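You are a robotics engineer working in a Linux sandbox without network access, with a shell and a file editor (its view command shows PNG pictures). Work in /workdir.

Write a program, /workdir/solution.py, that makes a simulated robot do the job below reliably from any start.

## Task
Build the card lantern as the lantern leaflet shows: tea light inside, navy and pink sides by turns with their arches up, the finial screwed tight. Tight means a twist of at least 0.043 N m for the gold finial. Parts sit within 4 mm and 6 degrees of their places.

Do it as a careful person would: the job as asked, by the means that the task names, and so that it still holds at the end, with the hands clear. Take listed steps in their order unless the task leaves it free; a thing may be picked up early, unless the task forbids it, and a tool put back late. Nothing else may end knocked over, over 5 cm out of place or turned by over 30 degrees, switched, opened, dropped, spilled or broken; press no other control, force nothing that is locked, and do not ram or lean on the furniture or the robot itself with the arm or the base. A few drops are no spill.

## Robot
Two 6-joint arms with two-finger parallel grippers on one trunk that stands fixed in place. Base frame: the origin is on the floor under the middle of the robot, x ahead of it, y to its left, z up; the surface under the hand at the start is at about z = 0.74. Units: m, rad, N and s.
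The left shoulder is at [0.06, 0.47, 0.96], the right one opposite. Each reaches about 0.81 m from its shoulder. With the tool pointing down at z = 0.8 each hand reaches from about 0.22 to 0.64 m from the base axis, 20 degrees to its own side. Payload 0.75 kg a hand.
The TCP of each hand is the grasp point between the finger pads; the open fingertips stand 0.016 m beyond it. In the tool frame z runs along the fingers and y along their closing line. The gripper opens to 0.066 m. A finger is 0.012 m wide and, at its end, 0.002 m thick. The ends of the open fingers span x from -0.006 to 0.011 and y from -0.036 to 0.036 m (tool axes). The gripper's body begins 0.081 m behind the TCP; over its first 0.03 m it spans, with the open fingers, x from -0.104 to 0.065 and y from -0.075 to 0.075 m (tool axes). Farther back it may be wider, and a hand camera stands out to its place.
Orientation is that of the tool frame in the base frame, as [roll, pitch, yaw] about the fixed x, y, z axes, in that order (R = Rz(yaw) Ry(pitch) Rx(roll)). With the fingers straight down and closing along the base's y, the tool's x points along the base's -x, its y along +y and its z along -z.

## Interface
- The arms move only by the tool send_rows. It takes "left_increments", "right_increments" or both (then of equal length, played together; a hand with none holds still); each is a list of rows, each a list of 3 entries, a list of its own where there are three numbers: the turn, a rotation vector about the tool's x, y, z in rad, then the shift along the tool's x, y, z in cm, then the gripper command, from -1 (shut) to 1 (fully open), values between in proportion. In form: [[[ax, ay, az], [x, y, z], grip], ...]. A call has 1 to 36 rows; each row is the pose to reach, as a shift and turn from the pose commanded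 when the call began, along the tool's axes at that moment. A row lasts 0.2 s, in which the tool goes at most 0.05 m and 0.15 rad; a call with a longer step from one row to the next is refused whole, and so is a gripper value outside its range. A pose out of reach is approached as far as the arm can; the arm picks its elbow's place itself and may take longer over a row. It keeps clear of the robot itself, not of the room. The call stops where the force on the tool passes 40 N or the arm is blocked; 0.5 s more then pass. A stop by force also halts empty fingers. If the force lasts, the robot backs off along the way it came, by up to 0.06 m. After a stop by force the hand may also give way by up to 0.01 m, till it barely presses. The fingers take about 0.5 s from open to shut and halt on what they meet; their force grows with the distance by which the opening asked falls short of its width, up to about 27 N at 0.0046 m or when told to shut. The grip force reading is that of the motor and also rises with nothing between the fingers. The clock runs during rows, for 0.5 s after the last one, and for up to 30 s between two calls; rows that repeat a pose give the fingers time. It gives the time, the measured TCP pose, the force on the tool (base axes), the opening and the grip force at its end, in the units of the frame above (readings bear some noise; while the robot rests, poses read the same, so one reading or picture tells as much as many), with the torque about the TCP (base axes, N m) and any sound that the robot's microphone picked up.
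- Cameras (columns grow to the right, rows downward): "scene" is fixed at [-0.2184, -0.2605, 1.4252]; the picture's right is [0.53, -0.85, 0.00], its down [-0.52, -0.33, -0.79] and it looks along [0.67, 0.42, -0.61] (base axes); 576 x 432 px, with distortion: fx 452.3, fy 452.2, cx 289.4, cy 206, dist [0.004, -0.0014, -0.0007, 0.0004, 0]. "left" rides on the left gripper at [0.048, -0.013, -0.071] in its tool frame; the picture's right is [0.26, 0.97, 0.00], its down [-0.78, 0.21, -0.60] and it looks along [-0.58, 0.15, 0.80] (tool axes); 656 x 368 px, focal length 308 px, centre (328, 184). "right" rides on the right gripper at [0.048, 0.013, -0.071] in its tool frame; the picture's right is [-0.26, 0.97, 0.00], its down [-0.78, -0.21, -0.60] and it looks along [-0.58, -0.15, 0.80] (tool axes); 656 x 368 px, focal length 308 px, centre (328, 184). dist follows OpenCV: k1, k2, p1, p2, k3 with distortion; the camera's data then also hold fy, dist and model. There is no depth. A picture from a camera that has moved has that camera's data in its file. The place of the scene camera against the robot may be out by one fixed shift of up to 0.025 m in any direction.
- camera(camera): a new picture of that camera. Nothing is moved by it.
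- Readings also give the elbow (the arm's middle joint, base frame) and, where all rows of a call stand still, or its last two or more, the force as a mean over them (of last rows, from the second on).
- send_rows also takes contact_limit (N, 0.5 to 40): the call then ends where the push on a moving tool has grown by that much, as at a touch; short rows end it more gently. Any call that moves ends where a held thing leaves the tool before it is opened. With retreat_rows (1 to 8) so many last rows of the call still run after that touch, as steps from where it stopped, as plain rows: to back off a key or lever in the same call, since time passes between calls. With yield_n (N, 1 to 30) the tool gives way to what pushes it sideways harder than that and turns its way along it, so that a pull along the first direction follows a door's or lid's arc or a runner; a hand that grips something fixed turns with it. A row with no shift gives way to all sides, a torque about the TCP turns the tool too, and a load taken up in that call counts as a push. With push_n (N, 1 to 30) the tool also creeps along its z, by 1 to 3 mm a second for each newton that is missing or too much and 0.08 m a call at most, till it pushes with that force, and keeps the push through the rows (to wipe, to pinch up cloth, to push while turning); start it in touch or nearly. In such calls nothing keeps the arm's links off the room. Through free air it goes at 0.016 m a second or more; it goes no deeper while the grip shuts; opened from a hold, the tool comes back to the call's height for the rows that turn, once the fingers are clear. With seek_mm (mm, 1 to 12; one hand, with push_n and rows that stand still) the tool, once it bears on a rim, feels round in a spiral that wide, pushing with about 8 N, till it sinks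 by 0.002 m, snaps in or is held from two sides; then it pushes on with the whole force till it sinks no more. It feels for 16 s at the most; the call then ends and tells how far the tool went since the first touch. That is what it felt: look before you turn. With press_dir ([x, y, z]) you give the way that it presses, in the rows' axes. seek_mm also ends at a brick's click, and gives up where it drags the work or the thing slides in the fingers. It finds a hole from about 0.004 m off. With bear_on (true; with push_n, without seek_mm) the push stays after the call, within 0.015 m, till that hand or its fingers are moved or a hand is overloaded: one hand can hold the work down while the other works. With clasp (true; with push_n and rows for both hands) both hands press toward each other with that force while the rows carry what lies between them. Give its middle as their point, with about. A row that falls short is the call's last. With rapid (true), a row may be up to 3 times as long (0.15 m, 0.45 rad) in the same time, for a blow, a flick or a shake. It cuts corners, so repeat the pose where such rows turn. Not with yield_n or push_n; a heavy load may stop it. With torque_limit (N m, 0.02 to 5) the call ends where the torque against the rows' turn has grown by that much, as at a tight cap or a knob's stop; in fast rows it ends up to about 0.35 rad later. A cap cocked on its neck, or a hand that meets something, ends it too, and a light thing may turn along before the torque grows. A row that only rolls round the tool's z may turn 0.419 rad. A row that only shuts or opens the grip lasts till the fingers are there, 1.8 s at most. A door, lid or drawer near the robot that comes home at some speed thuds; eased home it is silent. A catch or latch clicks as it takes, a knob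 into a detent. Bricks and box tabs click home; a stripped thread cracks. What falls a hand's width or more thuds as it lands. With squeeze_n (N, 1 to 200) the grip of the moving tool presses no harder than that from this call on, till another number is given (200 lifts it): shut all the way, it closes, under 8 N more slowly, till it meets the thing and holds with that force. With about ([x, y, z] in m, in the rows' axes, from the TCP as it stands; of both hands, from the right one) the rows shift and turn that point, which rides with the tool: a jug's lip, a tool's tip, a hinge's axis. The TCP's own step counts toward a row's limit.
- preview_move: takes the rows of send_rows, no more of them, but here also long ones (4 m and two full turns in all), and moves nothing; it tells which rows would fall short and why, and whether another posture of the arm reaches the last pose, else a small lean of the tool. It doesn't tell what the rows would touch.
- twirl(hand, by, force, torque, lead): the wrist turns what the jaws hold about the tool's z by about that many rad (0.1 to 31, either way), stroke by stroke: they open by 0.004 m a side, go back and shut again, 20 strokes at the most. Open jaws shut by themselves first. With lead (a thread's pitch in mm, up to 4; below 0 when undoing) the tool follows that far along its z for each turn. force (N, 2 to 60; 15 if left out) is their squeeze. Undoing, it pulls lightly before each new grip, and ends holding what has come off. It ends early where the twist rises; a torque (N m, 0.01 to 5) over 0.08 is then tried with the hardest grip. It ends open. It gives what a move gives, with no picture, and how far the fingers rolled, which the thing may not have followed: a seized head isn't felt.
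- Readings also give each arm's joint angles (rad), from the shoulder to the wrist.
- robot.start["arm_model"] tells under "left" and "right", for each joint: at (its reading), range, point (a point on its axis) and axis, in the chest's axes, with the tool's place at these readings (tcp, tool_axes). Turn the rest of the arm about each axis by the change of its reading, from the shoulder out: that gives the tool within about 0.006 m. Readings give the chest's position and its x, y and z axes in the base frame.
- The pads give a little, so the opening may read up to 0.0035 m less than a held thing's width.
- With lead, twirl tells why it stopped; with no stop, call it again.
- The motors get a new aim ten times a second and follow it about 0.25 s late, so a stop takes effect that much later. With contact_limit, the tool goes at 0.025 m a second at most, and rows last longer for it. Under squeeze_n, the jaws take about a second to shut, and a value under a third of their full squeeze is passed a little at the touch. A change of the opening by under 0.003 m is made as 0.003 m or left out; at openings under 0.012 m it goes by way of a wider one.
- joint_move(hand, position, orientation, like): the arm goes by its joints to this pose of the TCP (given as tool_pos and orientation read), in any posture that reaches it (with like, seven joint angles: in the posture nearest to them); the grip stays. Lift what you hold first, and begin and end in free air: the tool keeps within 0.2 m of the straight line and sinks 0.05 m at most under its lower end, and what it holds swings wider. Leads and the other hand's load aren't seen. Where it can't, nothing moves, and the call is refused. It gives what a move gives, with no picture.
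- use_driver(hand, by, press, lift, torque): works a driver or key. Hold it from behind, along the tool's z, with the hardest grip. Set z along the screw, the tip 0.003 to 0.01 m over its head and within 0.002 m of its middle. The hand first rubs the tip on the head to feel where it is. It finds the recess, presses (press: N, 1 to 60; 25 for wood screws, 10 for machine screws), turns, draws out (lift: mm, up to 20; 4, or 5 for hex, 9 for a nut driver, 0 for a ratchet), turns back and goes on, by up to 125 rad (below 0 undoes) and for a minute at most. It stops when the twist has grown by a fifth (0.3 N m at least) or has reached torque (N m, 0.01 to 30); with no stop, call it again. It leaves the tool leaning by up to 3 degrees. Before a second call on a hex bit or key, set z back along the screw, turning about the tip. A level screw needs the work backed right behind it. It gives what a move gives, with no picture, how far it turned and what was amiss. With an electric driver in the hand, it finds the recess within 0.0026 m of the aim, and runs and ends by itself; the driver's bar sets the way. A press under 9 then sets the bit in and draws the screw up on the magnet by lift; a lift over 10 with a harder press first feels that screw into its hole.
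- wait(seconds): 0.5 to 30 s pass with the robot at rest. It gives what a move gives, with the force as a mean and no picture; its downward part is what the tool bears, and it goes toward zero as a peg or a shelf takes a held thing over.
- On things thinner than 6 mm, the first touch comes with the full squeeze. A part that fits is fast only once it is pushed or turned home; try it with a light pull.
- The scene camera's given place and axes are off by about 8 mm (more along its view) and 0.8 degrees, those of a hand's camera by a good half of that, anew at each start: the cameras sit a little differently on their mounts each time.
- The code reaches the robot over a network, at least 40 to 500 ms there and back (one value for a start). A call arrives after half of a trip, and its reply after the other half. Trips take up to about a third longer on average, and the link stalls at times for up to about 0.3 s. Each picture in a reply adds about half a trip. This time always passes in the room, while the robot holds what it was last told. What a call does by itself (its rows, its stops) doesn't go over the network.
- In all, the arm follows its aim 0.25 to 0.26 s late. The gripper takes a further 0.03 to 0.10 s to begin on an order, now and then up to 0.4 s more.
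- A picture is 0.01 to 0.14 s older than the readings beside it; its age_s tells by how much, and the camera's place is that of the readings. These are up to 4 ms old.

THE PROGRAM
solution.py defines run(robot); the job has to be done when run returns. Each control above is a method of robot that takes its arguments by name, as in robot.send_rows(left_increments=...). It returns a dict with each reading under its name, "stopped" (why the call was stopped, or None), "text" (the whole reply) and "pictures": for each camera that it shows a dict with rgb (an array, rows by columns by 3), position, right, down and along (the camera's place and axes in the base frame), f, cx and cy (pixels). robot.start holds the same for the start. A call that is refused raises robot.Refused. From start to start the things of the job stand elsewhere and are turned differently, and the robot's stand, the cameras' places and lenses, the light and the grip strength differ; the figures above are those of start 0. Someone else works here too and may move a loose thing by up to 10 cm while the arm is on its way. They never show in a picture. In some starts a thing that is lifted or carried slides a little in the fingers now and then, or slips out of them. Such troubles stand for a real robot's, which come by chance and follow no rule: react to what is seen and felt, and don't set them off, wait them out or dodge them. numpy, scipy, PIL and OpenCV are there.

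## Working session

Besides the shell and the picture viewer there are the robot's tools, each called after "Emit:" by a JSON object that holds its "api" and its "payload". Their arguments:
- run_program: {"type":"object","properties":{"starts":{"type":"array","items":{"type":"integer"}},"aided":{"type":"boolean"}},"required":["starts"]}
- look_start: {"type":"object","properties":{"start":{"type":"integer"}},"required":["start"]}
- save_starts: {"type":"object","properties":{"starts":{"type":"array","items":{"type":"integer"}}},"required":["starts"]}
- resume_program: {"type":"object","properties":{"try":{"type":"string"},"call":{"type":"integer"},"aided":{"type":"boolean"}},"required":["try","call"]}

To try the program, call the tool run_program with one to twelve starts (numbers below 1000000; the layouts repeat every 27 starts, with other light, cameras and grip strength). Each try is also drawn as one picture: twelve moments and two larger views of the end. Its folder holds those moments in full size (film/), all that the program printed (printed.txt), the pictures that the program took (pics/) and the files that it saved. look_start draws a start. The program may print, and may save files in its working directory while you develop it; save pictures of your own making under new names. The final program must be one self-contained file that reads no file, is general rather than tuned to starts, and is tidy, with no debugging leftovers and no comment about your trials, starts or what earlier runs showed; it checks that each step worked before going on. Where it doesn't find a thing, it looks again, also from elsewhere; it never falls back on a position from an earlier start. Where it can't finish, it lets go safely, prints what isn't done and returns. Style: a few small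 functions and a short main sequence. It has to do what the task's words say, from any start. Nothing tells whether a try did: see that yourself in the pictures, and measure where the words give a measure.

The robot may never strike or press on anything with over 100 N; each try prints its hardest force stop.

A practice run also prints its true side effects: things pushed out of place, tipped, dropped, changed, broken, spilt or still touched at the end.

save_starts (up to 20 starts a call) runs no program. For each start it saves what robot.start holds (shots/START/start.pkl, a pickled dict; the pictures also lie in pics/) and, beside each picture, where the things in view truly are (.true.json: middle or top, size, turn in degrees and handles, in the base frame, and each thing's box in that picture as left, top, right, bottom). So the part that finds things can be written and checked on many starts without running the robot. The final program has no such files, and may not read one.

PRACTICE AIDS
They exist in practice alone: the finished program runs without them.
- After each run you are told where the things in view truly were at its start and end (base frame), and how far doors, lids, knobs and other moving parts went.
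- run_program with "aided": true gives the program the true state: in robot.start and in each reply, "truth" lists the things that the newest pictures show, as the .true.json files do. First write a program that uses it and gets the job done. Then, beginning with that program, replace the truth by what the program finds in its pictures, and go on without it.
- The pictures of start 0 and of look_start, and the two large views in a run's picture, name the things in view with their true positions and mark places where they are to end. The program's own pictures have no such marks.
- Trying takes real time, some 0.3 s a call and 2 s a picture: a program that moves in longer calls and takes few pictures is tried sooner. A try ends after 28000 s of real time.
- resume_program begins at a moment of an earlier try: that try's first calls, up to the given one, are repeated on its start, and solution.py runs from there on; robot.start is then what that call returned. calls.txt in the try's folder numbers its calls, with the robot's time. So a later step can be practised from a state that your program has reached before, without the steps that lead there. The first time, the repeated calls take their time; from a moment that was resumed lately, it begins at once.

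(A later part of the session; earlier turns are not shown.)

Emit:
{"api": "resume_program", "payload": {"try": "011_start0", "call": 48}}

```text
start 0: the program ran to its end; ended at 315 s after 99 calls; force stops 0; side effects: none; picture: runs/018_start0/film.png
truly, at the start (base frame, m): grooved post middle [0.518, 0.171, 0.81], turned -60.0 degrees; grooved post middle [0.518, 0.223, 0.81], turned -60.0 degrees; grooved post middle [0.518, 0.275, 0.81], turned -60.0 degrees; grooved post middle [0.576, 0.171, 0.81], turned -60.0 degrees; grooved post middle [0.576, 0.223, 0.81], turned -60.0 degrees; grooved post middle [0.576, 0.275, 0.81], turned -60.0 degrees; navy star side middle [0.514, -0.12, 0.8], turned -90.0 degrees; pink flower side middle [0.514, -0.196, 0.8], turned -90.0 degrees; navy star side middle [0.514, -0.272, 0.8], turned -90.0 degrees; pink flower side middle [0.58, -0.12, 0.8], turned -90.0 degrees; navy star side middle [0.58, -0.196, 0.8], turned -90.0 degrees; pink flower side middle [0.58, -0.272, 0.8], turned -90.0 degrees; battery tea light middle [0.365, 0.052, 0.768], turned -90.0 degrees; crown ring middle [0.385, 0.215, 0.762], turned -90.0 degrees; lantern roof middle [0.347, -0.183, 0.78], turned 177.0 degrees; gold finial middle [0.394, -0.042, 0.761], turned 132.0 degrees
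truly, at the end (base frame, m): grooved post middle [0.564, -0.043, 0.769], turned -142.0 degrees; grooved post middle [0.518, 0.223, 0.81], turned -60.0 degrees; grooved post middle [0.518, 0.275, 0.81], turned -60.0 degrees; grooved post middle [0.576, 0.171, 0.81], turned -60.0 degrees; grooved post middle [0.576, 0.223, 0.81], turned -60.0 degrees; grooved post middle [0.576, 0.275, 0.81], turned -60.0 degrees; navy star side middle [0.514, -0.12, 0.8], turned -90.0 degrees; pink flower side middle [0.514, -0.196, 0.8], turned -90.0 degrees; navy star side middle [0.514, -0.272, 0.8], turned -90.0 degrees; pink flower side middle [0.58, -0.12, 0.8], turned -90.0 degrees; navy star side middle [0.58, -0.196, 0.8], turned -90.0 degrees; pink flower side middle [0.58, -0.272, 0.8], turned -90.0 degrees; battery tea light middle [0.365, 0.052, 0.768], turned -90.0 degrees; crown ring middle [0.385, 0.215, 0.762], turned -90.0 degrees; lantern roof middle [0.347, -0.183, 0.78], turned 177.0 degrees; gold finial middle [0.394, -0.042, 0.761], turned 132.0 degrees
99  0.56 12.97] [ 2.34 -1.91 12.94 -0.46  0.06  0.13] 
[92 212s]   fit right board share 0.85 m9 [0.69 0.72 0.14][-0.01 -0.01  0.01]
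[92 212s]   fit right post0 share 0.50 m18 [ 2.28 -0.15  1.55][-0.04 -0.02 -0.04]
[92 212s]  foot [-0.47  0.22 19.86 -0.06  0.2   0.19] F [17.2, -15.2, -5.3] 13.0
[97 221s] 7 0 [-4.72 -0.56 19.92] [-3.13 -1.01 12.48] [ 3.33  0.95 12.73] [ 3.58 -1.91 12.54 -0.34  0.06  0.26] 
[103 232s] 8 1 [-2.87  1.49 18.05] [-3.5   1.11 12.36] [ 4.42  1.36 12.11] [ 4.17 -0.34 12.16 -0.69  0.06  0.49] 
[109 243s] 9 -1 [-4.3  -0.52 19.62] [-1.95 -0.7  12.03] [ 5.31 -1.43 14.59] [ 4.77 -2.66 11.88 -0.59 -0.04  0.71] 
[115 253s] 10 0 [-2.45  0.6  19.62] [-0.9  -1.61 12.36] [ 2.04  1.08 11.5 ] [ 2.97 -1.42 11.18 -0.76 -0.04  0.55] 
[121 264s] 11 1.5 [-3.79  2.36 14.99] [-2.29 -1.11 14.13] [ 4.09  3.44 11.12] [ 4.52  0.29 10.66 -0.28 -0.12  0.37] IN
[127 275s] 12 -1.5 [-3.23 -1.08 18.62] [-3.55 -0.95 10.55] [ 3.76 -1.64 13.5 ] [ 3.09 -3.32 10.27 -0.3   0.05  0.56] IN
[133 286s] 13 0 [-2.88  2.12 14.46] [-0.73 -2.84 15.94] [ 3.11  1.84 10.81] [ 2.02 -2.53 10.24 -0.3   0.15  0.37] IN
[134 288s] down foot [-0.22 -7.34  8.87 -1.57  0.03  0.29] F [13.7, -12.1, 6.3] 13.0
[135 290s] press 5 foot [-0.93 -6.3   8.81 -1.37 -0.68 -0.27] F [1.6, -2.5, 8.7] 13.0
[136 291s] press 10 foot [-1.23 -4.76  8.39 -1.04 -0.36 -0.03] F [-7.4, 3.7, 9.8] 13.0
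[137 292s] press 20 foot [-1.3  -4.67  7.48 -0.86 -0.44 -0.24] F [-2.8, 0.5, 14.1] 13.0
[138 293s] press 30 foot [-1.72 -4.51  5.69 -0.86 -0.53 -0.3 ] F [-5.3, 2.2, 15.6] 13.0
[139 294s] relax foot [-1.88 -4.34  5.5  -0.75 -0.44 -0.13] F [-5.7, 3.9, -1.6] 13.0
[139 294s] CHECKPOINT in
[142 298s]   fit right board share 0.87 m4 [-0.05  0.63  0.14][ 0.03 -0.08  0.04]
[142 298s]   fit right post0 share 0.51 m14 [-0.93  0.05  8.09][ 0.12 -3.77 -0.44]
[142 298s]  foot [-0.48 -0.66  8.09  3.32 -1.89 -0.22] F [15.4, -13.4, -3.9] 34.0
[142 298s]   spread post0 3.49
[142 298s]   route right 3 [ 0.48  0.73  1.08  0.63  1.1  -1.27]
[145 312s]   fit right board share 0.86 m3 [-0.17  0.73  0.3 ][-0.    0.14  0.12]
[145 312s]   fit right post0 share 0.38 m2 [-0.04 -0.58  0.01][ 0.58 -0.    0.5 ]
[145 312s]   spread post0 3.49
[145 312s]   route right 1 [ 0.32  0.65  1.41  1.04  1.03 -1.75]
[147 315s]   fit right board share 0.87 m2 [ 0.76  0.53 -0.01][ 0.06  0.01 -0.08]
[147 315s]   fit right post0 share 0.38 m2 [-0.11 -0.57  0.13][ 0.7  -0.03  0.35]
[147 315s]  foot [-0.48 -0.67  8.09  3.32 -1.89 -0.22] F [7.0, -6.3, -2.7] 34.0
```

```bash
cd /workdir; ls; ls src dev runs; wc -l src/*; cat src/1_geometry.py src/2_parts.py
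```

```text
dev
mk.py
pics
runs
shots
solution.py
src
start0
dev:
__pycache__
a.png
a1.py
a10.py
a11.py
a12.py
a2.py
a3.py
a4.py
a5.py
a6.py
a7.py
a8.py
a9.py
b.png
core.py
e0.py
e1.py
e2.py
geo.pkl
geo.py
geo2.py
geo3.pkl
geo3.py
harness.py
jp.py
ld.py
lib0.py
m0.png
m1.png
m2.png
mont.py
plt.py
sheet.py
show.py
t1.py
t2.py
t3.py
tr.py
v0.py
zoom.py

runs:
003_start0
004_start0
005_start0
005_start1
006_start0
007_start0
008_start0
009_start0
010_start0
011_start0
012_start0
013_start0
014_start0
015_start0
016_start0
017_start0
018_start0

src:
1_geometry.py
2_parts.py
3_vision.py
4_arm.py
5_plan.py
  178 src/1_geometry.py
  122 src/2_parts.py
  240 src/3_vision.py
  146 src/4_arm.py
  154 src/5_plan.py
  840 total
"""Builds the card lantern with two arms.

Both hand cameras match edge models of the parts, and one Kalman filter keeps
the poses of all things together with the errors of the arms and cameras.
Lengths are in mm, poses are 4 x 4 matrices.
"""
from itertools import product

import cv2
import numpy as np
from scipy.ndimage import gaussian_filter1d
from scipy.spatial.transform import Rotation

EYE = np.eye(4)
DEG = np.pi / 180
RNG = np.random.default_rng(0)


class Trouble(Exception):
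    """A step did not work."""


# ---------------------------------------------------------------- geometry

def shift(x=0., y=0., z=0.):
    return np.array([[1, 0, 0, x], [0, 1, 0, y], [0, 0, 1, z], [0, 0, 0, 1.]])


def rx(a):
    c, s = np.cos(a), np.sin(a)
    return np.array([[1, 0, 0, 0], [0, c, -s, 0], [0, s, c, 0], [0, 0, 0, 1]])


def ry(a):
    c, s = np.cos(a), np.sin(a)
    return np.array([[c, 0, s, 0], [0, 1, 0, 0], [-s, 0, c, 0], [0, 0, 0, 1]])


def rz(a):
    c, s = np.cos(a), np.sin(a)
    return np.array([[c, -s, 0, 0], [s, c, 0, 0], [0, 0, 1, 0], [0, 0, 0, 1]])


def frame(axes, origin):
    u, _, v = np.linalg.svd(axes)
    T = shift(*origin)
    T[:3, :3] = u @ v
    return T


def inv(T):
    out = shift(*(-T[:3, 3] @ T[:3, :3]))
    out[:3, :3] = T[:3, :3].T
    return out


def apply(T, points):
    return np.asarray(points) @ T[:3, :3].T + T[:3, 3]


def twist(v):
    """The pose for a shift v[:3] and a rotation vector v[3:]."""
    T = shift(*v[:3])
    T[:3, :3] = cv2.Rodrigues(np.array(v[3:], float))[0]
    return T


def untwist(T):
    return np.concatenate([T[:3, 3], Rotation.from_matrix(T[:3, :3]).as_rotvec()])


def norm(v):
    return np.linalg.norm(v, axis=-1)


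def unit(v):
    return v / (norm(v)[..., None] + 1e-12)


def lever(points):
    """How points move with a small twist: an array of 3 x 6 matrices."""
    axes = np.broadcast_to(np.eye(3), (len(points), 3, 3))
    return np.concatenate([axes, np.cross(axes, points[:, None]).swapaxes(1, 2)], 2)


def ngon(radius, n, phase=0.):
    a = phase * DEG + 2 * np.pi * np.arange(n) / n
    return radius * np.c_[np.cos(a), np.sin(a)]


def hexagon(radius):
    return ngon(radius, 6, 30)


def rect(x0, x1, y0, y1):
    return np.array([[x0, y0], [x1, y0], [x1, y1], [x0, y1]], float)


def trigon(face, corner):
    """A triangle with cut corners, by the distances of its faces and corner flats."""
    half = (corner - face / 2) / np.sin(60 * DEG)
    return np.vstack([[[face, -half], [face, half]] @ rz(120 * DEG * k)[:2, :2].T for k in range(3)])


class Shape:
    """Edges to find in pictures, and convex solids that hide things or are in the way.

    An edge holds its two ends, the normals of its two faces, whether it shows
    only as an outline, and its slack: how far the real edge may lie off it.
    """

    def __init__(self):
        self.edges, self.solids, self.points = np.zeros((0, 14)), [], np.zeros((0, 3))

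    def add(self, a, b, n1, n2, smooth, slack):
        one = np.ones((len(a), 1))
        self.edges = np.r_[self.edges, np.c_[a, b, n1 * one, n2 * one, smooth * one[:, 0], slack * one]]

    def lines(self, corners, T, slack, closed=True):
        """Lines on the face that lies in the x-y plane of T."""
        a = apply(T, np.c_[corners, np.zeros(len(corners))])
        ends = (a, np.roll(a, -1, 0)) if closed else (a[::2], a[1::2])
        self.add(*ends, T[:3, 2], T[:3, 2], False, slack)
        return self

    def loft(self, sections, T=EYE, slack=None, skip=(), solid=True):
        """A body through sections (outline, height); without slack it has no edges to find."""
        rings = [apply(T, np.c_[p, np.full(len(p), z)]) for p, z in sections]
        ends = [np.roll(r, -1, 0) for r in rings]
        sides = [unit(np.cross(ends[k] - rings[k] + ends[k + 1] - rings[k + 1], rings[k + 1] - rings[k]))
                 for k in range(len(rings) - 1)]
        up = np.tile(T[:3, 2], (len(rings[0]), 1))
        faces = [-up, *sides, up]
        around = [(rings[k], ends[k], faces[k], faces[k + 1]) for k in range(len(rings))]
        along = [(rings[k], rings[k + 1], np.roll(n, 1, 0), n) for k, n in enumerate(sides)]
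        for k, (a, b, n1, n2) in enumerate(around + along):
            if slack is not None and k not in skip:
                self.add(a, b, n1, n2, (n1 * n2).sum(1) > 0.9, slack)
            if solid and (k < len(rings) or len(a) < 12):
                steps = np.linspace(0, 1, int(norm(b - a).max() / 6) + 2)[:-1, None, None]
                self.points = np.r_[self.points, (a + steps * (b - a)).reshape(-1, 3)]
        if solid:
            n, p = np.vstack([*sides, -up[0], up[0]]), np.vstack([*rings[:-1], rings[0][0], rings[-1][0]])
            self.solids.append(np.c_[n, -(n * p).sum(1)])
        return self

    def prism(self, outline, z0, z1, T=EYE, slack=None, **kw):
        return self.loft([(outline, z0), (outline, z1)], T, slack, **kw)


class Bulk:
    """The solids of several shapes at their poses."""

    def __init__(self, placed):
        solids = [s @ back for shape, T in placed for back in [inv(T)] for s in shape.solids]
        self.planes = np.vstack(solids).astype('f')
        self.starts = np.cumsum([0] + [len(s) for s in solids[:-1]])
        self.points = np.vstack([apply(T, shape.points) for shape, T in placed])

    def heights(self, points):
        return self.planes[:, :3] @ points.T.astype('f') + self.planes[:, 3:]

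    def distance(self, points):
        return np.maximum.reduceat(self.heights(points), self.starts).min(0)

    def gap(self, other):
        def near(a, b):
            close = ((a.points > b.points.min(0) - 40) & (a.points < b.points.max(0) + 40)).all(1)
            return b.distance(a.points[close]).min(initial=40)
        return min(near(self, other), near(other, self))

    def hides(self, points, eye):
        a, b = self.heights(eye[None]) + 0.3, self.heights(points) + 0.3
        t = a / (a - b + np.float32(1e-9))
        enter = np.maximum.reduceat(np.where(a > 0, np.where(b > 0, 2, t), 0), self.starts)
        leave = np.minimum.reduceat(np.where((a <= 0) & (b > 0), t, 1), self.starts)
        return (enter < leave).any(0)


# ------------------------------------------------- the kit and the robot's body

PLINTH_TOP, POST_LENGTH, CARD_HEIGHT = 18., 121., 100.
SOCKETS = [rz((30 + 60 * k) * DEG) @ shift(52) for k in range(6)]
STAND = [shift(x, y) @ rz(np.pi) for x in (17, 75) for y in (160, 212, 264)]
RACK = [shift(x, y) for x in (13, 79) for y in (-130, -206, -282)]
RING_REST = shift(-117, 205, 9)
MAT = rect(-215, 125, -317, 317)


def board_shape():
    """The board with all that is fixed on it; its origin is under the plinth's middle."""
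    s = Shape().prism(hexagon(70), 0, PLINTH_TOP, slack=0.05, skip=[0])
    s.lines(ngon(19.6, 32), shift(z=PLINTH_TOP), 0.1)
    for T in SOCKETS:
        s.lines(trigon(5.8, 8.8), T @ shift(z=PLINTH_TOP), 0.05)
    s.prism(rect(-1, 93.2, 142, 282), 0, 18, slack=0.2, skip=[0])
    for T in RACK:
        s.prism(rect(-8.5, 8.5, -19, 19), 0, 16, T)
    for y in (-330, 317):
        s.prism(rect(-215, 125, y, y + 13), 0, 14)
    return s.lines([[125, -300], [125, 300], [-215, -300], [-215, 300]], EYE, 1., closed=False)


def post_shape():
    s = Shape().prism(trigon(5.5, 8.5), 0, POST_LENGTH, slack=0.05)
    for k in range(3):
        s.lines([[z, y] for y in (-1.2, 1.2) for z in (0, -POST_LENGTH)],
                rz(120 * DEG * k) @ shift(5.5) @ ry(90 * DEG), 0.1, closed=False)
    return s


def card_shape():
    return Shape().prism(rect(-1, 1, -23, 23), 0, CARD_HEIGHT, slack=0.05)


def ring_shape():
    s = Shape().prism(hexagon(68), 0, 7, slack=0.05, solid=False).lines(hexagon(34), shift(z=7), 0.05)
    for k, T in enumerate(SOCKETS):
        s.lines(trigon(6.07, 9.07), T @ shift(z=7), 0.05)
        s.prism(np.array([[29.4, -17], [58.9, -34], [58.9, 34], [29.4, 17]]), 0, 7, rz(60 * DEG * k))
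    return s


def roof_shape():
    s = Shape().loft([(hexagon(71), 8.5), (hexagon(14.9), 38.7)], slack=0.3, skip=[1, 2])
    s.prism(hexagon(14.9), 38.7, 52.5, slack=0.1).prism(ngon(2.75, 16), 52.5, 60, slack=0.1)
    return s.prism(hexagon(33), 0, 8.5)


def tea_light_shape():
    return Shape().prism(ngon(18.5, 32), 0, 17.5, slack=0.2).prism(ngon(4, 6), 17.5, 36)


def finial_shape():
    return Shape().loft([(ngon(r, 20), z) for r, z in ((8, 0), (11, 5), (11, 15), (9, 20), (1, 22))], slack=0.5)


BOARD, POST, CARD, RING = board_shape(), post_shape(), card_shape(), ring_shape()
ROOF, TEA_LIGHT, FINIAL = roof_shape(), tea_light_shape(), finial_shape()
ROOM = Shape().prism(rect(-260, 400, -600, 700), -60, 0).loft(
    [(rect(185, 400, -500, 600), 0), (rect(260, 400, -500, 600), 350)])
ROOM.points = ROOM.points[:1]

FINGER = Shape().loft([(rect(-27, 27, 0, 28), -80), (rect(-19, 19, 0, 23), -40)]).loft(
    [(rect(-19, 19, 0, 23), -40), (rect(-5.5, 5.5, 0, 2), 16)])
PALM = Shape().prism(rect(-22, 22, -75, 75), -108, -75).prism(rect(-30, 24, -28, 28), -225, -80)
PALM.prism(rect(-104, -25, -32, 32), -137, -92).prism(rect(20, 65, -25, 25), -97, -74)
LINK = Shape().prism(rect(-30, 30, -35, 35), -20, 300)
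HAND_CAMERA = {side: frame([[.25573 * s, -.77551, -.57722], [.96675, .20508 * s, .15277 * s], [0, -.59709, .80217]],
                           [48.12, -12.72 * s, -70.74]) for side, s in (('left', 1), ('right', -1))}


def hand_parts(tool, opening):
    return [(PALM, tool), (FINGER, tool @ shift(y=opening / 2)), (FINGER, tool @ rz(np.pi) @ shift(y=opening / 2))]


class Chain:
    """The kinematics of one arm."""

    LOW = np.array([-3.05, -1.81, 0.2, -3.05, -1.83, -3.05])
    HIGH = np.array([3.05, 1.22, 3.1, 3.05, 2.19, 3.05])
    SOFTNESS = np.array([7, 7, 4, 30, 9, 50])
    ELBOW, FOREARM, HAND = np.array([59.55, 0, 300]), 300., 199.7

    def __init__(self, shoulder):
        self.shoulder = shoulder

    def links(self, q):
        upper = shift(*self.shoulder) @ rz(q[0]) @ ry(q[1])
        fore = upper @ shift(*self.ELBOW) @ ry(q[2])
        return upper, fore, fore @ shift(z=self.FOREARM) @ rz(q[3]) @ ry(q[4]) @ rz(q[5]) @ shift(z=self.HAND)

    def tool(self, q):
        return self.links(q)[2]

    def solve(self, T, near):
        """The joint angles for a tool pose that are nearest to `near`, or None."""
        w = T[:3, 3] - self.HAND * T[:3, 2] - self.shoulder
        a, b, lean = norm(self.ELBOW), self.FOREARM, np.arctan2(self.ELBOW[0], self.ELBOW[2])
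        cos = (w @ w - a * a - b * b) / (2 * a * b)
        if cos > 1:
            return None
        bend, pan = np.arccos(max(cos, -1)), np.arctan2(w[1], w[0])
        rise = np.arctan2(np.hypot(w[0], w[1]), w[2]) - np.arctan2(b * np.sin(bend), a + b * np.cos(bend))
        M = (rz(pan) @ ry(rise + bend)).T @ T
        q = np.array([pan, rise - lean, bend + lean, np.arctan2(M[1, 2], M[0, 2]),
                      np.arccos(np.clip(M[2, 2], -1, 1)), np.arctan2(M[2, 1], -M[2, 0])])
        both = (np.array([q, q * [1, 1, 1, 1, -1, 1] + [0, 0, 0, np.pi, 0, np.pi]]) + np.pi) % (2 * np.pi) - np.pi
        return both[np.abs(both - near).sum(1).argmin()]

    def sag(self, q):
        """How far gravity pulls each joint off its command."""
        elbow = (self.ELBOW[0] * np.cos(q[1]) + self.ELBOW[2] * np.sin(q[1])) / 1000
        s, c = np.sin(q[1] + q[2]), np.cos(q[1] + q[2])
        hand = s * np.cos(q[4]) + c * np.cos(q[3]) * np.sin(q[4])
        fore = 3.31 * s + 0.74 * hand
        roll = -0.74 * s * np.sin(q[3]) * np.sin(q[4])
        pitch = 0.74 * (c * np.sin(q[4]) + s * np.cos(q[3]) * np.cos(q[4]))
        return np.array([0, 3.05 * (fore + 19.1 * elbow), 1.75 * fore, 20 * roll, 2 + 4 * pitch, 0]) / 1000
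```

```bash
cd /workdir; cat src/3_vision.py src/4_arm.py
```

```text
# ------------------------------------------------------------------ estimation

class World:
    """A Kalman filter over the poses of the things and the errors of the arms and cameras."""

    def __init__(self):
        self.x, self.P = np.zeros(0), np.zeros((0, 0))
        self.things, self.arms = [], []

    def states(self, sigmas):
        index = len(self.x) + np.arange(len(sigmas))
        self.x, self.P = np.pad(self.x, (0, len(index))), np.pad(self.P, (0, len(index)))
        self.loosen(index, sigmas)
        return index

    def loosen(self, index, sigmas, keep=0.):
        """Forgets all but the share `keep` of these states and adds the doubt `sigmas`."""
        self.x[index] *= keep
        self.P[index] *= keep
        self.P[:, index] *= keep
        self.P[index, index] += np.square(sigmas)

    def relative(self, a, b):
        """The pose of b in a, and how it changes with the states."""
        A, B = a.pose(self.x), b.pose(self.x)
        T, J = inv(A) @ B, np.zeros((6, len(self.x)))
        in_a, in_b = set(a.depends()), set(b.depends())
        for i in in_a | in_b:
            x = self.x.copy()
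            x[i] += 1e-5
            D = inv(T) @ inv(a.pose(x) if i in in_a else A) @ (b.pose(x) if i in in_b else B) / 1e-5
            J[:, i] = *D[:3, 3], D[2, 1], D[0, 2], D[1, 0]
        return T, J

    def gain(self, J, H, P):
        return P @ J.T @ np.linalg.inv(np.eye(6) + H @ J @ P @ J.T)

    def fuse(self, a, b, seen, H, pull):
        """Takes in a pose of b in a, with the curvature H and the slope `pull` of its likelihood."""
        prior = self.x
        for _ in range(3):
            T, J = self.relative(a, b)
            K = self.gain(J, H, self.P)
            self.x = prior + K @ (pull + H @ (untwist(inv(T) @ seen) + J @ (self.x - prior)))
        self.P = self.P - K @ H @ J @ self.P
        self.P = (self.P + self.P.T) / 2

    def placed(self, without=()):
        return [(t.shape, t.pose()) for t in self.things if t not in without]


def doubt(mm, degrees):
    return np.r_[np.broadcast_to(mm, 3), np.broadcast_to(degrees, 3) * DEG]


class Node:
    """A frame with an uncertain pose in its parent's frame."""

    def __init__(self, world, parent, rest, sigmas):
        self.world, self.parent, self.rest, self.index = world, parent, rest, world.states(sigmas)

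    def depends(self):
        return [*self.index, *(self.parent.depends() if self.parent else [])]

    def local(self, x=None):
        return self.rest @ twist((self.world.x if x is None else x)[self.index])

    def pose(self, x=None):
        return (self.parent.pose(x) if self.parent else EYE) @ self.local(x)

    def attach(self, parent, rest, sigmas):
        self.parent, self.rest = parent, rest
        self.world.loosen(self.index, sigmas)


class Thing(Node):
    def __init__(self, world, name, shape, parent, rest, sigmas):
        super().__init__(world, parent, rest, sigmas)
        self.name, self.shape = name, shape
        world.things.append(self)


class Lens:
    """Projects the edges of shapes into a camera's picture."""

    def __init__(self, focal, centre, size):
        self.focal, self.centre, self.size = focal, np.array(centre) - 0.5, np.array(size)

    def project(self, points):
        return self.focal * points[..., :2] / np.maximum(points[..., 2:], 1) + self.centre

    def samples(self, shape, T, step=3.):
        """Points on the edges that face the camera: (edge, point, pixel, normal in the picture)."""
        a, b, n1, n2 = np.split(shape.edges[:, :12], 4, 1)
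        view = inv(T)[:3, 3] - (a + b) / 2
        front1, front2 = (view * n1).sum(1) > 0, (view * n2).sum(1) > 0
        A, B = apply(T, a), apply(T, b)
        length = np.clip(norm(self.project(A) - self.project(B)), 1e-3, 600)
        shown = np.where(shape.edges[:, 12] > 0, front1 != front2, front1 | front2) & (length > 1.5)
        count = shown * np.clip((length - 3) // step, 1, 120 // step).astype(int)
        edge = np.repeat(np.arange(len(a)), count)
        rank = np.arange(len(edge)) - np.repeat(np.cumsum(count) - count, count)
        t = 0.5 + ((rank + 0.5) / count[edge] - 0.5) * np.maximum(1 - 3 / length[edge], 0)
        points = a[edge] + (b - a)[edge] * t[:, None]
        seen = apply(T, points)
        pixels = self.project(seen)
        along = unit(self.project(seen + 1e-3 * (B - A)[edge]) - pixels)
        keep = (seen[:, 2] > 20) & (pixels > 4).all(1) & (pixels < self.size - 5).all(1)
        return edge[keep], points[keep], pixels[keep], along[keep, ::-1] * [-1, 1]

    def flow(self, T, points):
        """How the pixels of points move with a small twist of their thing."""
        p = apply(T, points)
        slope = np.concatenate([np.broadcast_to(np.eye(2), (len(p), 2, 2)), -p[:, :2, None] / p[:, 2:, None]], 2)
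        return self.focal / p[:, 2:, None] * slope @ T[:3, :3] @ lever(points)

    def visible(self, shape, T, others, step=3.):
        """The samples that neither the shape itself nor `others` (in the camera's frame) hide."""
        found = self.samples(shape, T, step)
        points, eye = apply(T, found[1]), np.zeros(3)
        keep = ~Bulk([(shape, T)]).hides(points, eye)
        keep[keep] = ~others.hides(points[keep], eye)
        return [v[keep] for v in found]

    def weights(self, shape, T, edge, points, pixels, normals):
        """The weight of each sample: none where edges crowd, and little for each of many on one edge."""
        apart = pixels[:, None] - pixels
        across, along = (apart * normals[:, None]).sum(2), (apart * normals[:, None, ::-1] * [1, -1]).sum(2)
        crowded = ((np.abs(across) < 2.2) & (np.abs(along) < 2) & (np.abs(normals @ normals.T) > 0.98)
                   & (edge[:, None] != edge)).any(1)
        bias = 0.1 ** 2 + (shape.edges[edge, 13] * self.focal / apply(T, points)[:, 2]) ** 2
        return np.where(crowded, 0.03, 1) / (0.2 ** 2 + bias * np.bincount(edge)[edge])


class Picture:
    """One picture, in which the things' edges are found and their poses measured."""

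    def __init__(self, camera, data):
        rgb, focal, centre = np.ascontiguousarray(data['rgb']), data['f'], (data['cx'], data['cy'])
        if 'dist' in data:
            given = np.array([[focal, 0, centre[0]], [0, data['fy'], centre[1]], [0, 0, 1]])
            wanted = np.array([[focal, 0, centre[0]], [0, focal, centre[1]], [0, 0, 1]])
            rgb = cv2.undistort(rgb, given, np.array(data['dist']), None, wanted)
        self.camera, self.world, self.rgb = camera, camera.world, rgb.astype('f')
        self.lens = Lens(focal, centre, rgb.shape[1::-1])
        self.linear = 200 * (self.rgb / 200) ** 2.2
        soft = cv2.GaussianBlur(self.rgb, (0, 0), 0.8)
        gx, gy = cv2.Sobel(soft, -1, 1, 0) / 8, cv2.Sobel(soft, -1, 0, 1) / 8
        xx, xy, yy = (gx * gx).sum(2), (gx * gy).sum(2), (gy * gy).sum(2)
        strength, angle = np.sqrt(xx + yy), np.arctan2(2 * xy, xx - yy)
        strength = strength ** 2 / (strength ** 2 + 7 ** 2)
        self.oriented = np.dstack([strength * np.exp(4 * np.cos(angle - k * np.pi / 4) - 4) for k in range(8)]).astype('f')
        self.blurred = {}

    def evidence(self, pixels, normals, blur):
        """How much of an edge of the right direction lies near these pixels."""
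        if blur not in self.blurred:
            near = cv2.GaussianBlur(self.oriented, (0, 0), blur)
            self.blurred[blur] = np.pad(np.sqrt(near * (0.6 + blur) / 1.6), ((1, 1), (1, 1), (0, 0)))
        way = np.round(np.arctan2(normals[:, 1], normals[:, 0]) * 8 / np.pi).astype(int) % 8
        u = np.clip(pixels + 1.5, 0, self.lens.size + 1).astype(int)
        return self.blurred[blur][u[..., 1], u[..., 0], way]

    def offsets(self, pixels, normals, reach):
        """How far along each normal the nearest clear edge lies; nan where there is none."""
        s = np.arange(-reach - 2, reach + 2.1, 0.5)
        line = pixels[:, None] + normals[:, None] * s[:, None]
        side = normals[:, None, ::-1] * [1, -1]
        profile = sum(cv2.remap(self.linear, (line + k * side).astype('f'), None, cv2.INTER_CUBIC) for k in (-1, 0, 1)) / 3
        g = 2 * norm(gaussian_filter1d(profile, 1.2, axis=1, order=1))
        contrast = (g / np.sqrt(np.maximum(norm(profile), 4)))[:, 1:-1]
        a, b, c = g[:, :-2], g[:, 1:-1], g[:, 2:]
        at = s[1:-1] + 0.25 * np.clip((a - c) / np.minimum(a - 2 * b + c, -1e-6), -2, 2)
        score = ((b > a) & (b >= c) & (contrast > 0.3) & (np.abs(at) <= reach)) \
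            * np.sqrt(np.minimum(contrast, 2)) * np.exp(-(at / reach) ** 2)
        best = score.argmax(1)[:, None]
        return np.where(score.max(1) > 0, np.take_along_axis(at, best, 1)[:, 0], np.nan)

    def search(self, shape, T, S, others):
        """Likely poses within the doubt S round T, by annealing a swarm on the edge evidence."""
        _, points, pixels, normals = self.lens.visible(shape, T, others)
        if len(points) < 12:
            return []
        some = RNG.permutation(len(points))[:250]
        points, normals, root = points[some], normals[some], np.linalg.cholesky(S + 1e-12 * np.eye(6))
        _, spread, axes = np.linalg.svd((normals[:, None] @ self.lens.flow(T, points))[:, 0] @ root, full_matrices=False)
        spread, root = spread / np.sqrt(len(points)), root @ axes.T
        if norm(spread) < 0.7:
            return [T]
        swarm = RNG.normal(size=(1500, 6)) * 1.3
        for blur in [b for b in (8, 8, 4, 4, 2, 2) if b < 0.6 * norm(spread)] + [1, 1, 0.5]:
            moves = swarm @ root.T
            turned = points.astype('f') @ (T[:3, :3] @ Rotation.from_rotvec(moves[:, 3:]).as_matrix()).swapaxes(1, 2).astype('f')
            pixels = self.lens.project(turned + apply(T, moves[:, :3])[:, None].astype('f'))
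            score = self.evidence(pixels, normals, blur).mean(1) - 0.003 * (swarm ** 2).sum(1)
            best = swarm[np.argsort(-score)[:50]]
            jitter = RNG.normal(size=(1000, 6)) * np.minimum(0.6 * blur / (spread + 1e-9), 0.5)
            swarm = np.r_[best, np.tile(best, (20, 1)) + jitter]
        picks = [best[0]]
        for pick in best:
            if len(picks) < 3 and min(norm((pick - p) * spread) for p in picks) > 1.5:
                picks.append(pick)
        return [T @ twist(root @ p) for p in picks]

    def refine(self, shape, T, expected, S, others):
        """Fits the edges closely: (share of them found, pose, curvature and slope of the likelihood)."""
        stiff = np.linalg.inv(S + 1e-12 * np.eye(6))
        for reach in (3.5, 2.5, 2):
            edge, points, pixels, normals = self.lens.visible(shape, T, others)
            if len(points) < 12:
                return 0, T, None, None
            found = self.offsets(pixels, normals, reach)
            weight = self.lens.weights(shape, T, edge, points, pixels, normals) * np.isfinite(found)
            aims = pixels + np.nan_to_num(found)[:, None] * normals
            for _ in range(3):
                miss = ((aims - self.lens.project(apply(T, points))) * normals).sum(1)
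                J = (normals[:, None] @ self.lens.flow(T, points))[:, 0]
                WJ = J.T * weight / (1 + (miss / (0.3 * reach - 0.25)) ** 2)
                step = np.linalg.solve(WJ @ J + stiff, WJ @ miss + stiff @ untwist(inv(T) @ expected))
                T = T @ twist(step)
        good = np.isfinite(found) * np.exp(-(miss / 0.8) ** 2)
        return good.mean(), T, WJ @ J, WJ @ (miss - J @ step)

    def others(self, thing):
        placed = self.world.placed([thing]) + [part for arm in self.world.arms for part in arm.parts()]
        back = inv(self.camera.pose())
        return Bulk([(shape, back @ T) for shape, T in placed])

    def measure(self, thing, least=0.5):
        """Measures the thing's pose; tells whether it was seen."""
        T, J = self.world.relative(self.camera, thing)
        S, others = J @ self.world.P @ J.T, self.others(thing)
        fits = [self.refine(thing.shape, start, T, S, others) for start in self.search(thing.shape, T, S, others)]
        share, *fit = max(fits, key=lambda f: f[0], default=[0])
        trace('fit', self, thing, share, T, S, fit)
        if share >= least:
            self.world.fuse(self.camera, thing, *fit)
        return share >= least


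# ------------------------------------------------------------------------ arms

class Arm(Node):
    """One arm. As a node it is the true tool frame, which lies off the readings."""

    def __init__(self, world, robot, side):
        super().__init__(world, None, EYE, doubt(0.5, 0.12))
        self.robot, self.side, self.sign = robot, side, 1 if side == 'left' else -1
        self.chain = Chain(1000 * np.array(robot.start['chest position']) + [60, 470 * self.sign, 0])
        self.offset, self.flex = world.states([2 * DEG] * 6), world.states([1.] * 4)
        self.camera = Node(world, self, HAND_CAMERA[side], doubt(4, 0.5))
        self.q, self.held, self.exact = None, None, False
        self.way, self.trim = np.ones(6), np.zeros((2, 6))
        self.read(robot.start)
        self.command, self.grip = self.chain.tool(self.q - self.chain.sag(self.q)), self.opening / 33 - 1
        world.arms.append(self)

    def read(self, reply):
        turn = Rotation.from_euler('xyz', reply[self.side + '_orientation']).as_matrix()
        rough = np.array(reply[self.side + '_joint angles'])[[0, 1, 3, 4, 5, 6]] * self.mirror()
        q = self.chain.solve(frame(turn, 1000 * np.array(reply[self.side + '_tool_pos'])), rough)
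        q = rough if q is None or np.abs(q - rough).max() > 0.03 else q
        if self.q is not None:
            keep = np.exp(-0.005 - norm(q - self.q))
            self.world.loosen(self.index, doubt(0.5, 0.12) * np.sqrt(1 - keep ** 2), keep)
        self.q, self.opening = q, 1000 * reply[self.side + '_opening']

    def mirror(self):
        return np.array([-self.sign, 1, 1, -self.sign, 1, -self.sign])

    def depends(self):
        return [*self.index, *self.offset, *self.flex]

    def error(self, q, x):
        return x[self.offset] + self.chain.sag(q) * [0, *x[self.flex], 0]

    def pose(self, x=None, q=None):
        x, q = self.world.x if x is None else x, self.q if q is None else q
        return self.chain.tool(q + self.error(q, x)) @ self.local(x)

    def parts(self, q=None, opening=None):
        q = self.q if q is None else q
        upper, fore, tool = self.chain.links(q + self.error(q, self.world.x))
        return hand_parts(tool @ self.local(), self.opening if opening is None else opening) + [(LINK, upper), (LINK, fore)]

    def reach(self, T, near=None):
        """The readings at which the tool truly is at T, or None."""
        q = self.chain.solve(T @ inv(self.local()), np.array([0, 0, 0, 0, 1, 0]) if near is None else near)
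        if q is None:
            return None
        q = q - self.error(q, self.world.x)
        return q if (q > Chain.LOW + [0, 0, 0.22, 0.1, 0.1, 0.1]).all() and (q < Chain.HIGH - 0.1).all() else None

    def line(self, start, end, near, step=8.):
        """Joint angles along the straight way between two tool poses, or None."""
        move, path = untwist(inv(start) @ end), [near]
        count = int(max(norm(move[:3]) / step, norm(move[3:]) / 0.06)) + 1
        for k in range(1, count + 1):
            q = self.reach(start @ twist(move * k / count), path[-1])
            if q is None or np.abs(q - path[-1]).max() > 0.45:
                return None
            path.append(q)
        return path[1:]

    def take(self, reply):
        for arm in self.world.arms:
            arm.read(reply)
        trace('reply', self, reply)
        return reply

    def send(self, commands, **options):
        """Plays commanded tool poses as rows."""
        poses = [self.command]
        for T in commands:
            start, move = poses[-1], untwist(inv(poses[-1]) @ T)
            count = int(max(norm(move[:3]) / 48, norm(move[3:]) / 0.14)) + 1
            poses += [start @ twist(move * (k + 1) / count) for k in range(count)]
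        for k in range(1, len(poses), 36):
            moves = [untwist(inv(self.command) @ T).round(7) for T in poses[k:k + 36]]
            rows = [[m[3:].tolist(), (m[:3] / 10).tolist(), float(self.grip)] for m in moves]
            reply = self.take(self.robot.send_rows(**{self.side + '_increments': rows}, **options))
            self.command = poses[k:k + 36][-1]
            if reply['stopped'] or 'push_n' in options or any('out of reach' in key for key in reply):
                self.command, self.exact = self.chain.tool(self.q - self.chain.sag(self.q)), False
                break
        return reply

    def aim(self, q):
        """The command that takes the arm to q against gravity and friction."""
        sag = self.chain.sag(q)
        friction = np.array([2.5, 8 + 340 * abs(sag[1]), 6, 3, 2.5, 3]) / 1000
        return self.chain.tool(q - sag + self.trim[0] + (friction + self.trim[1]) * self.way)

    def drive(self, path, free=True, **options):
        """Follows joint angles, a row each. In free air, what it misses by trims the next moves."""
        rows, furthest = [], self.q
        for q, ahead in zip(path, [*path[2:], path[-1], path[-1]]):
            back = (furthest - ahead) * self.way > 0.002
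            self.way = np.where(back, -self.way, self.way)
            furthest = np.where((ahead - furthest) * self.way > 0, ahead, furthest)
            rows.append(self.aim(q))
        reply = self.send(rows, **options)
        if free and not reply['stopped']:
            error = np.clip(path[-1] - self.q, -0.02, 0.02)
            self.trim = np.clip(self.trim + [0.35 * error, 0.3 * error * self.way], -0.02, 0.02)
        return reply

    def go(self, T, step=8., **options):
        """Moves the tool straight to T."""
        path = self.line(self.pose(), T, self.q, step)
        if path is None:
            raise Trouble(f'the {self.side} arm cannot reach its aim')
        return self.drive(path, **options)

    def give(self, q, point, way=(0, 0, -1)):
        """The joint motion, per mm, with which a point of the hand yields to a force or exerts it."""
        J = np.array([apply(self.chain.tool(q + d), point) - apply(self.chain.tool(q), point) for d in 1e-5 * np.eye(6)])
        levers = J @ way / 1e-5
        return Chain.SOFTNESS * levers / (Chain.SOFTNESS @ levers ** 2)

    def miss(self, T, points):
        return norm(apply(self.pose(), points) - apply(T, points)).max()

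    def settle(self, T, within=1.2, points=((0, 0, 0),), tries=4):
        """Moves to T and corrects until the points (tool frame) are that near their places."""
        for _ in range(tries):
            if self.miss(T, points) < within:
                break
            self.go(T)

    def jump(self, q):
        """Goes by the joints, which also makes the commanded pose known again."""
        self.command, self.exact, self.trim = self.chain.tool(q - self.chain.sag(q)), True, 0 * self.trim
        self.take(self.robot.joint_move(
            hand=self.side, position=(self.command[:3, 3] / 1000).tolist(),
            orientation=Rotation.from_matrix(self.command[:3, :3]).as_euler('xyz').tolist(),
            like=np.insert(q * self.mirror(), 2, 0).tolist()))

    def fingers(self, opening, **options):
        self.grip = float(np.clip(opening / 33 - 1, -1, 1))
        return self.send([self.command] * 2, **options)

    def picture(self):
        return Picture(self.camera, self.robot.camera(camera=self.side)['pictures'][self.side])
```

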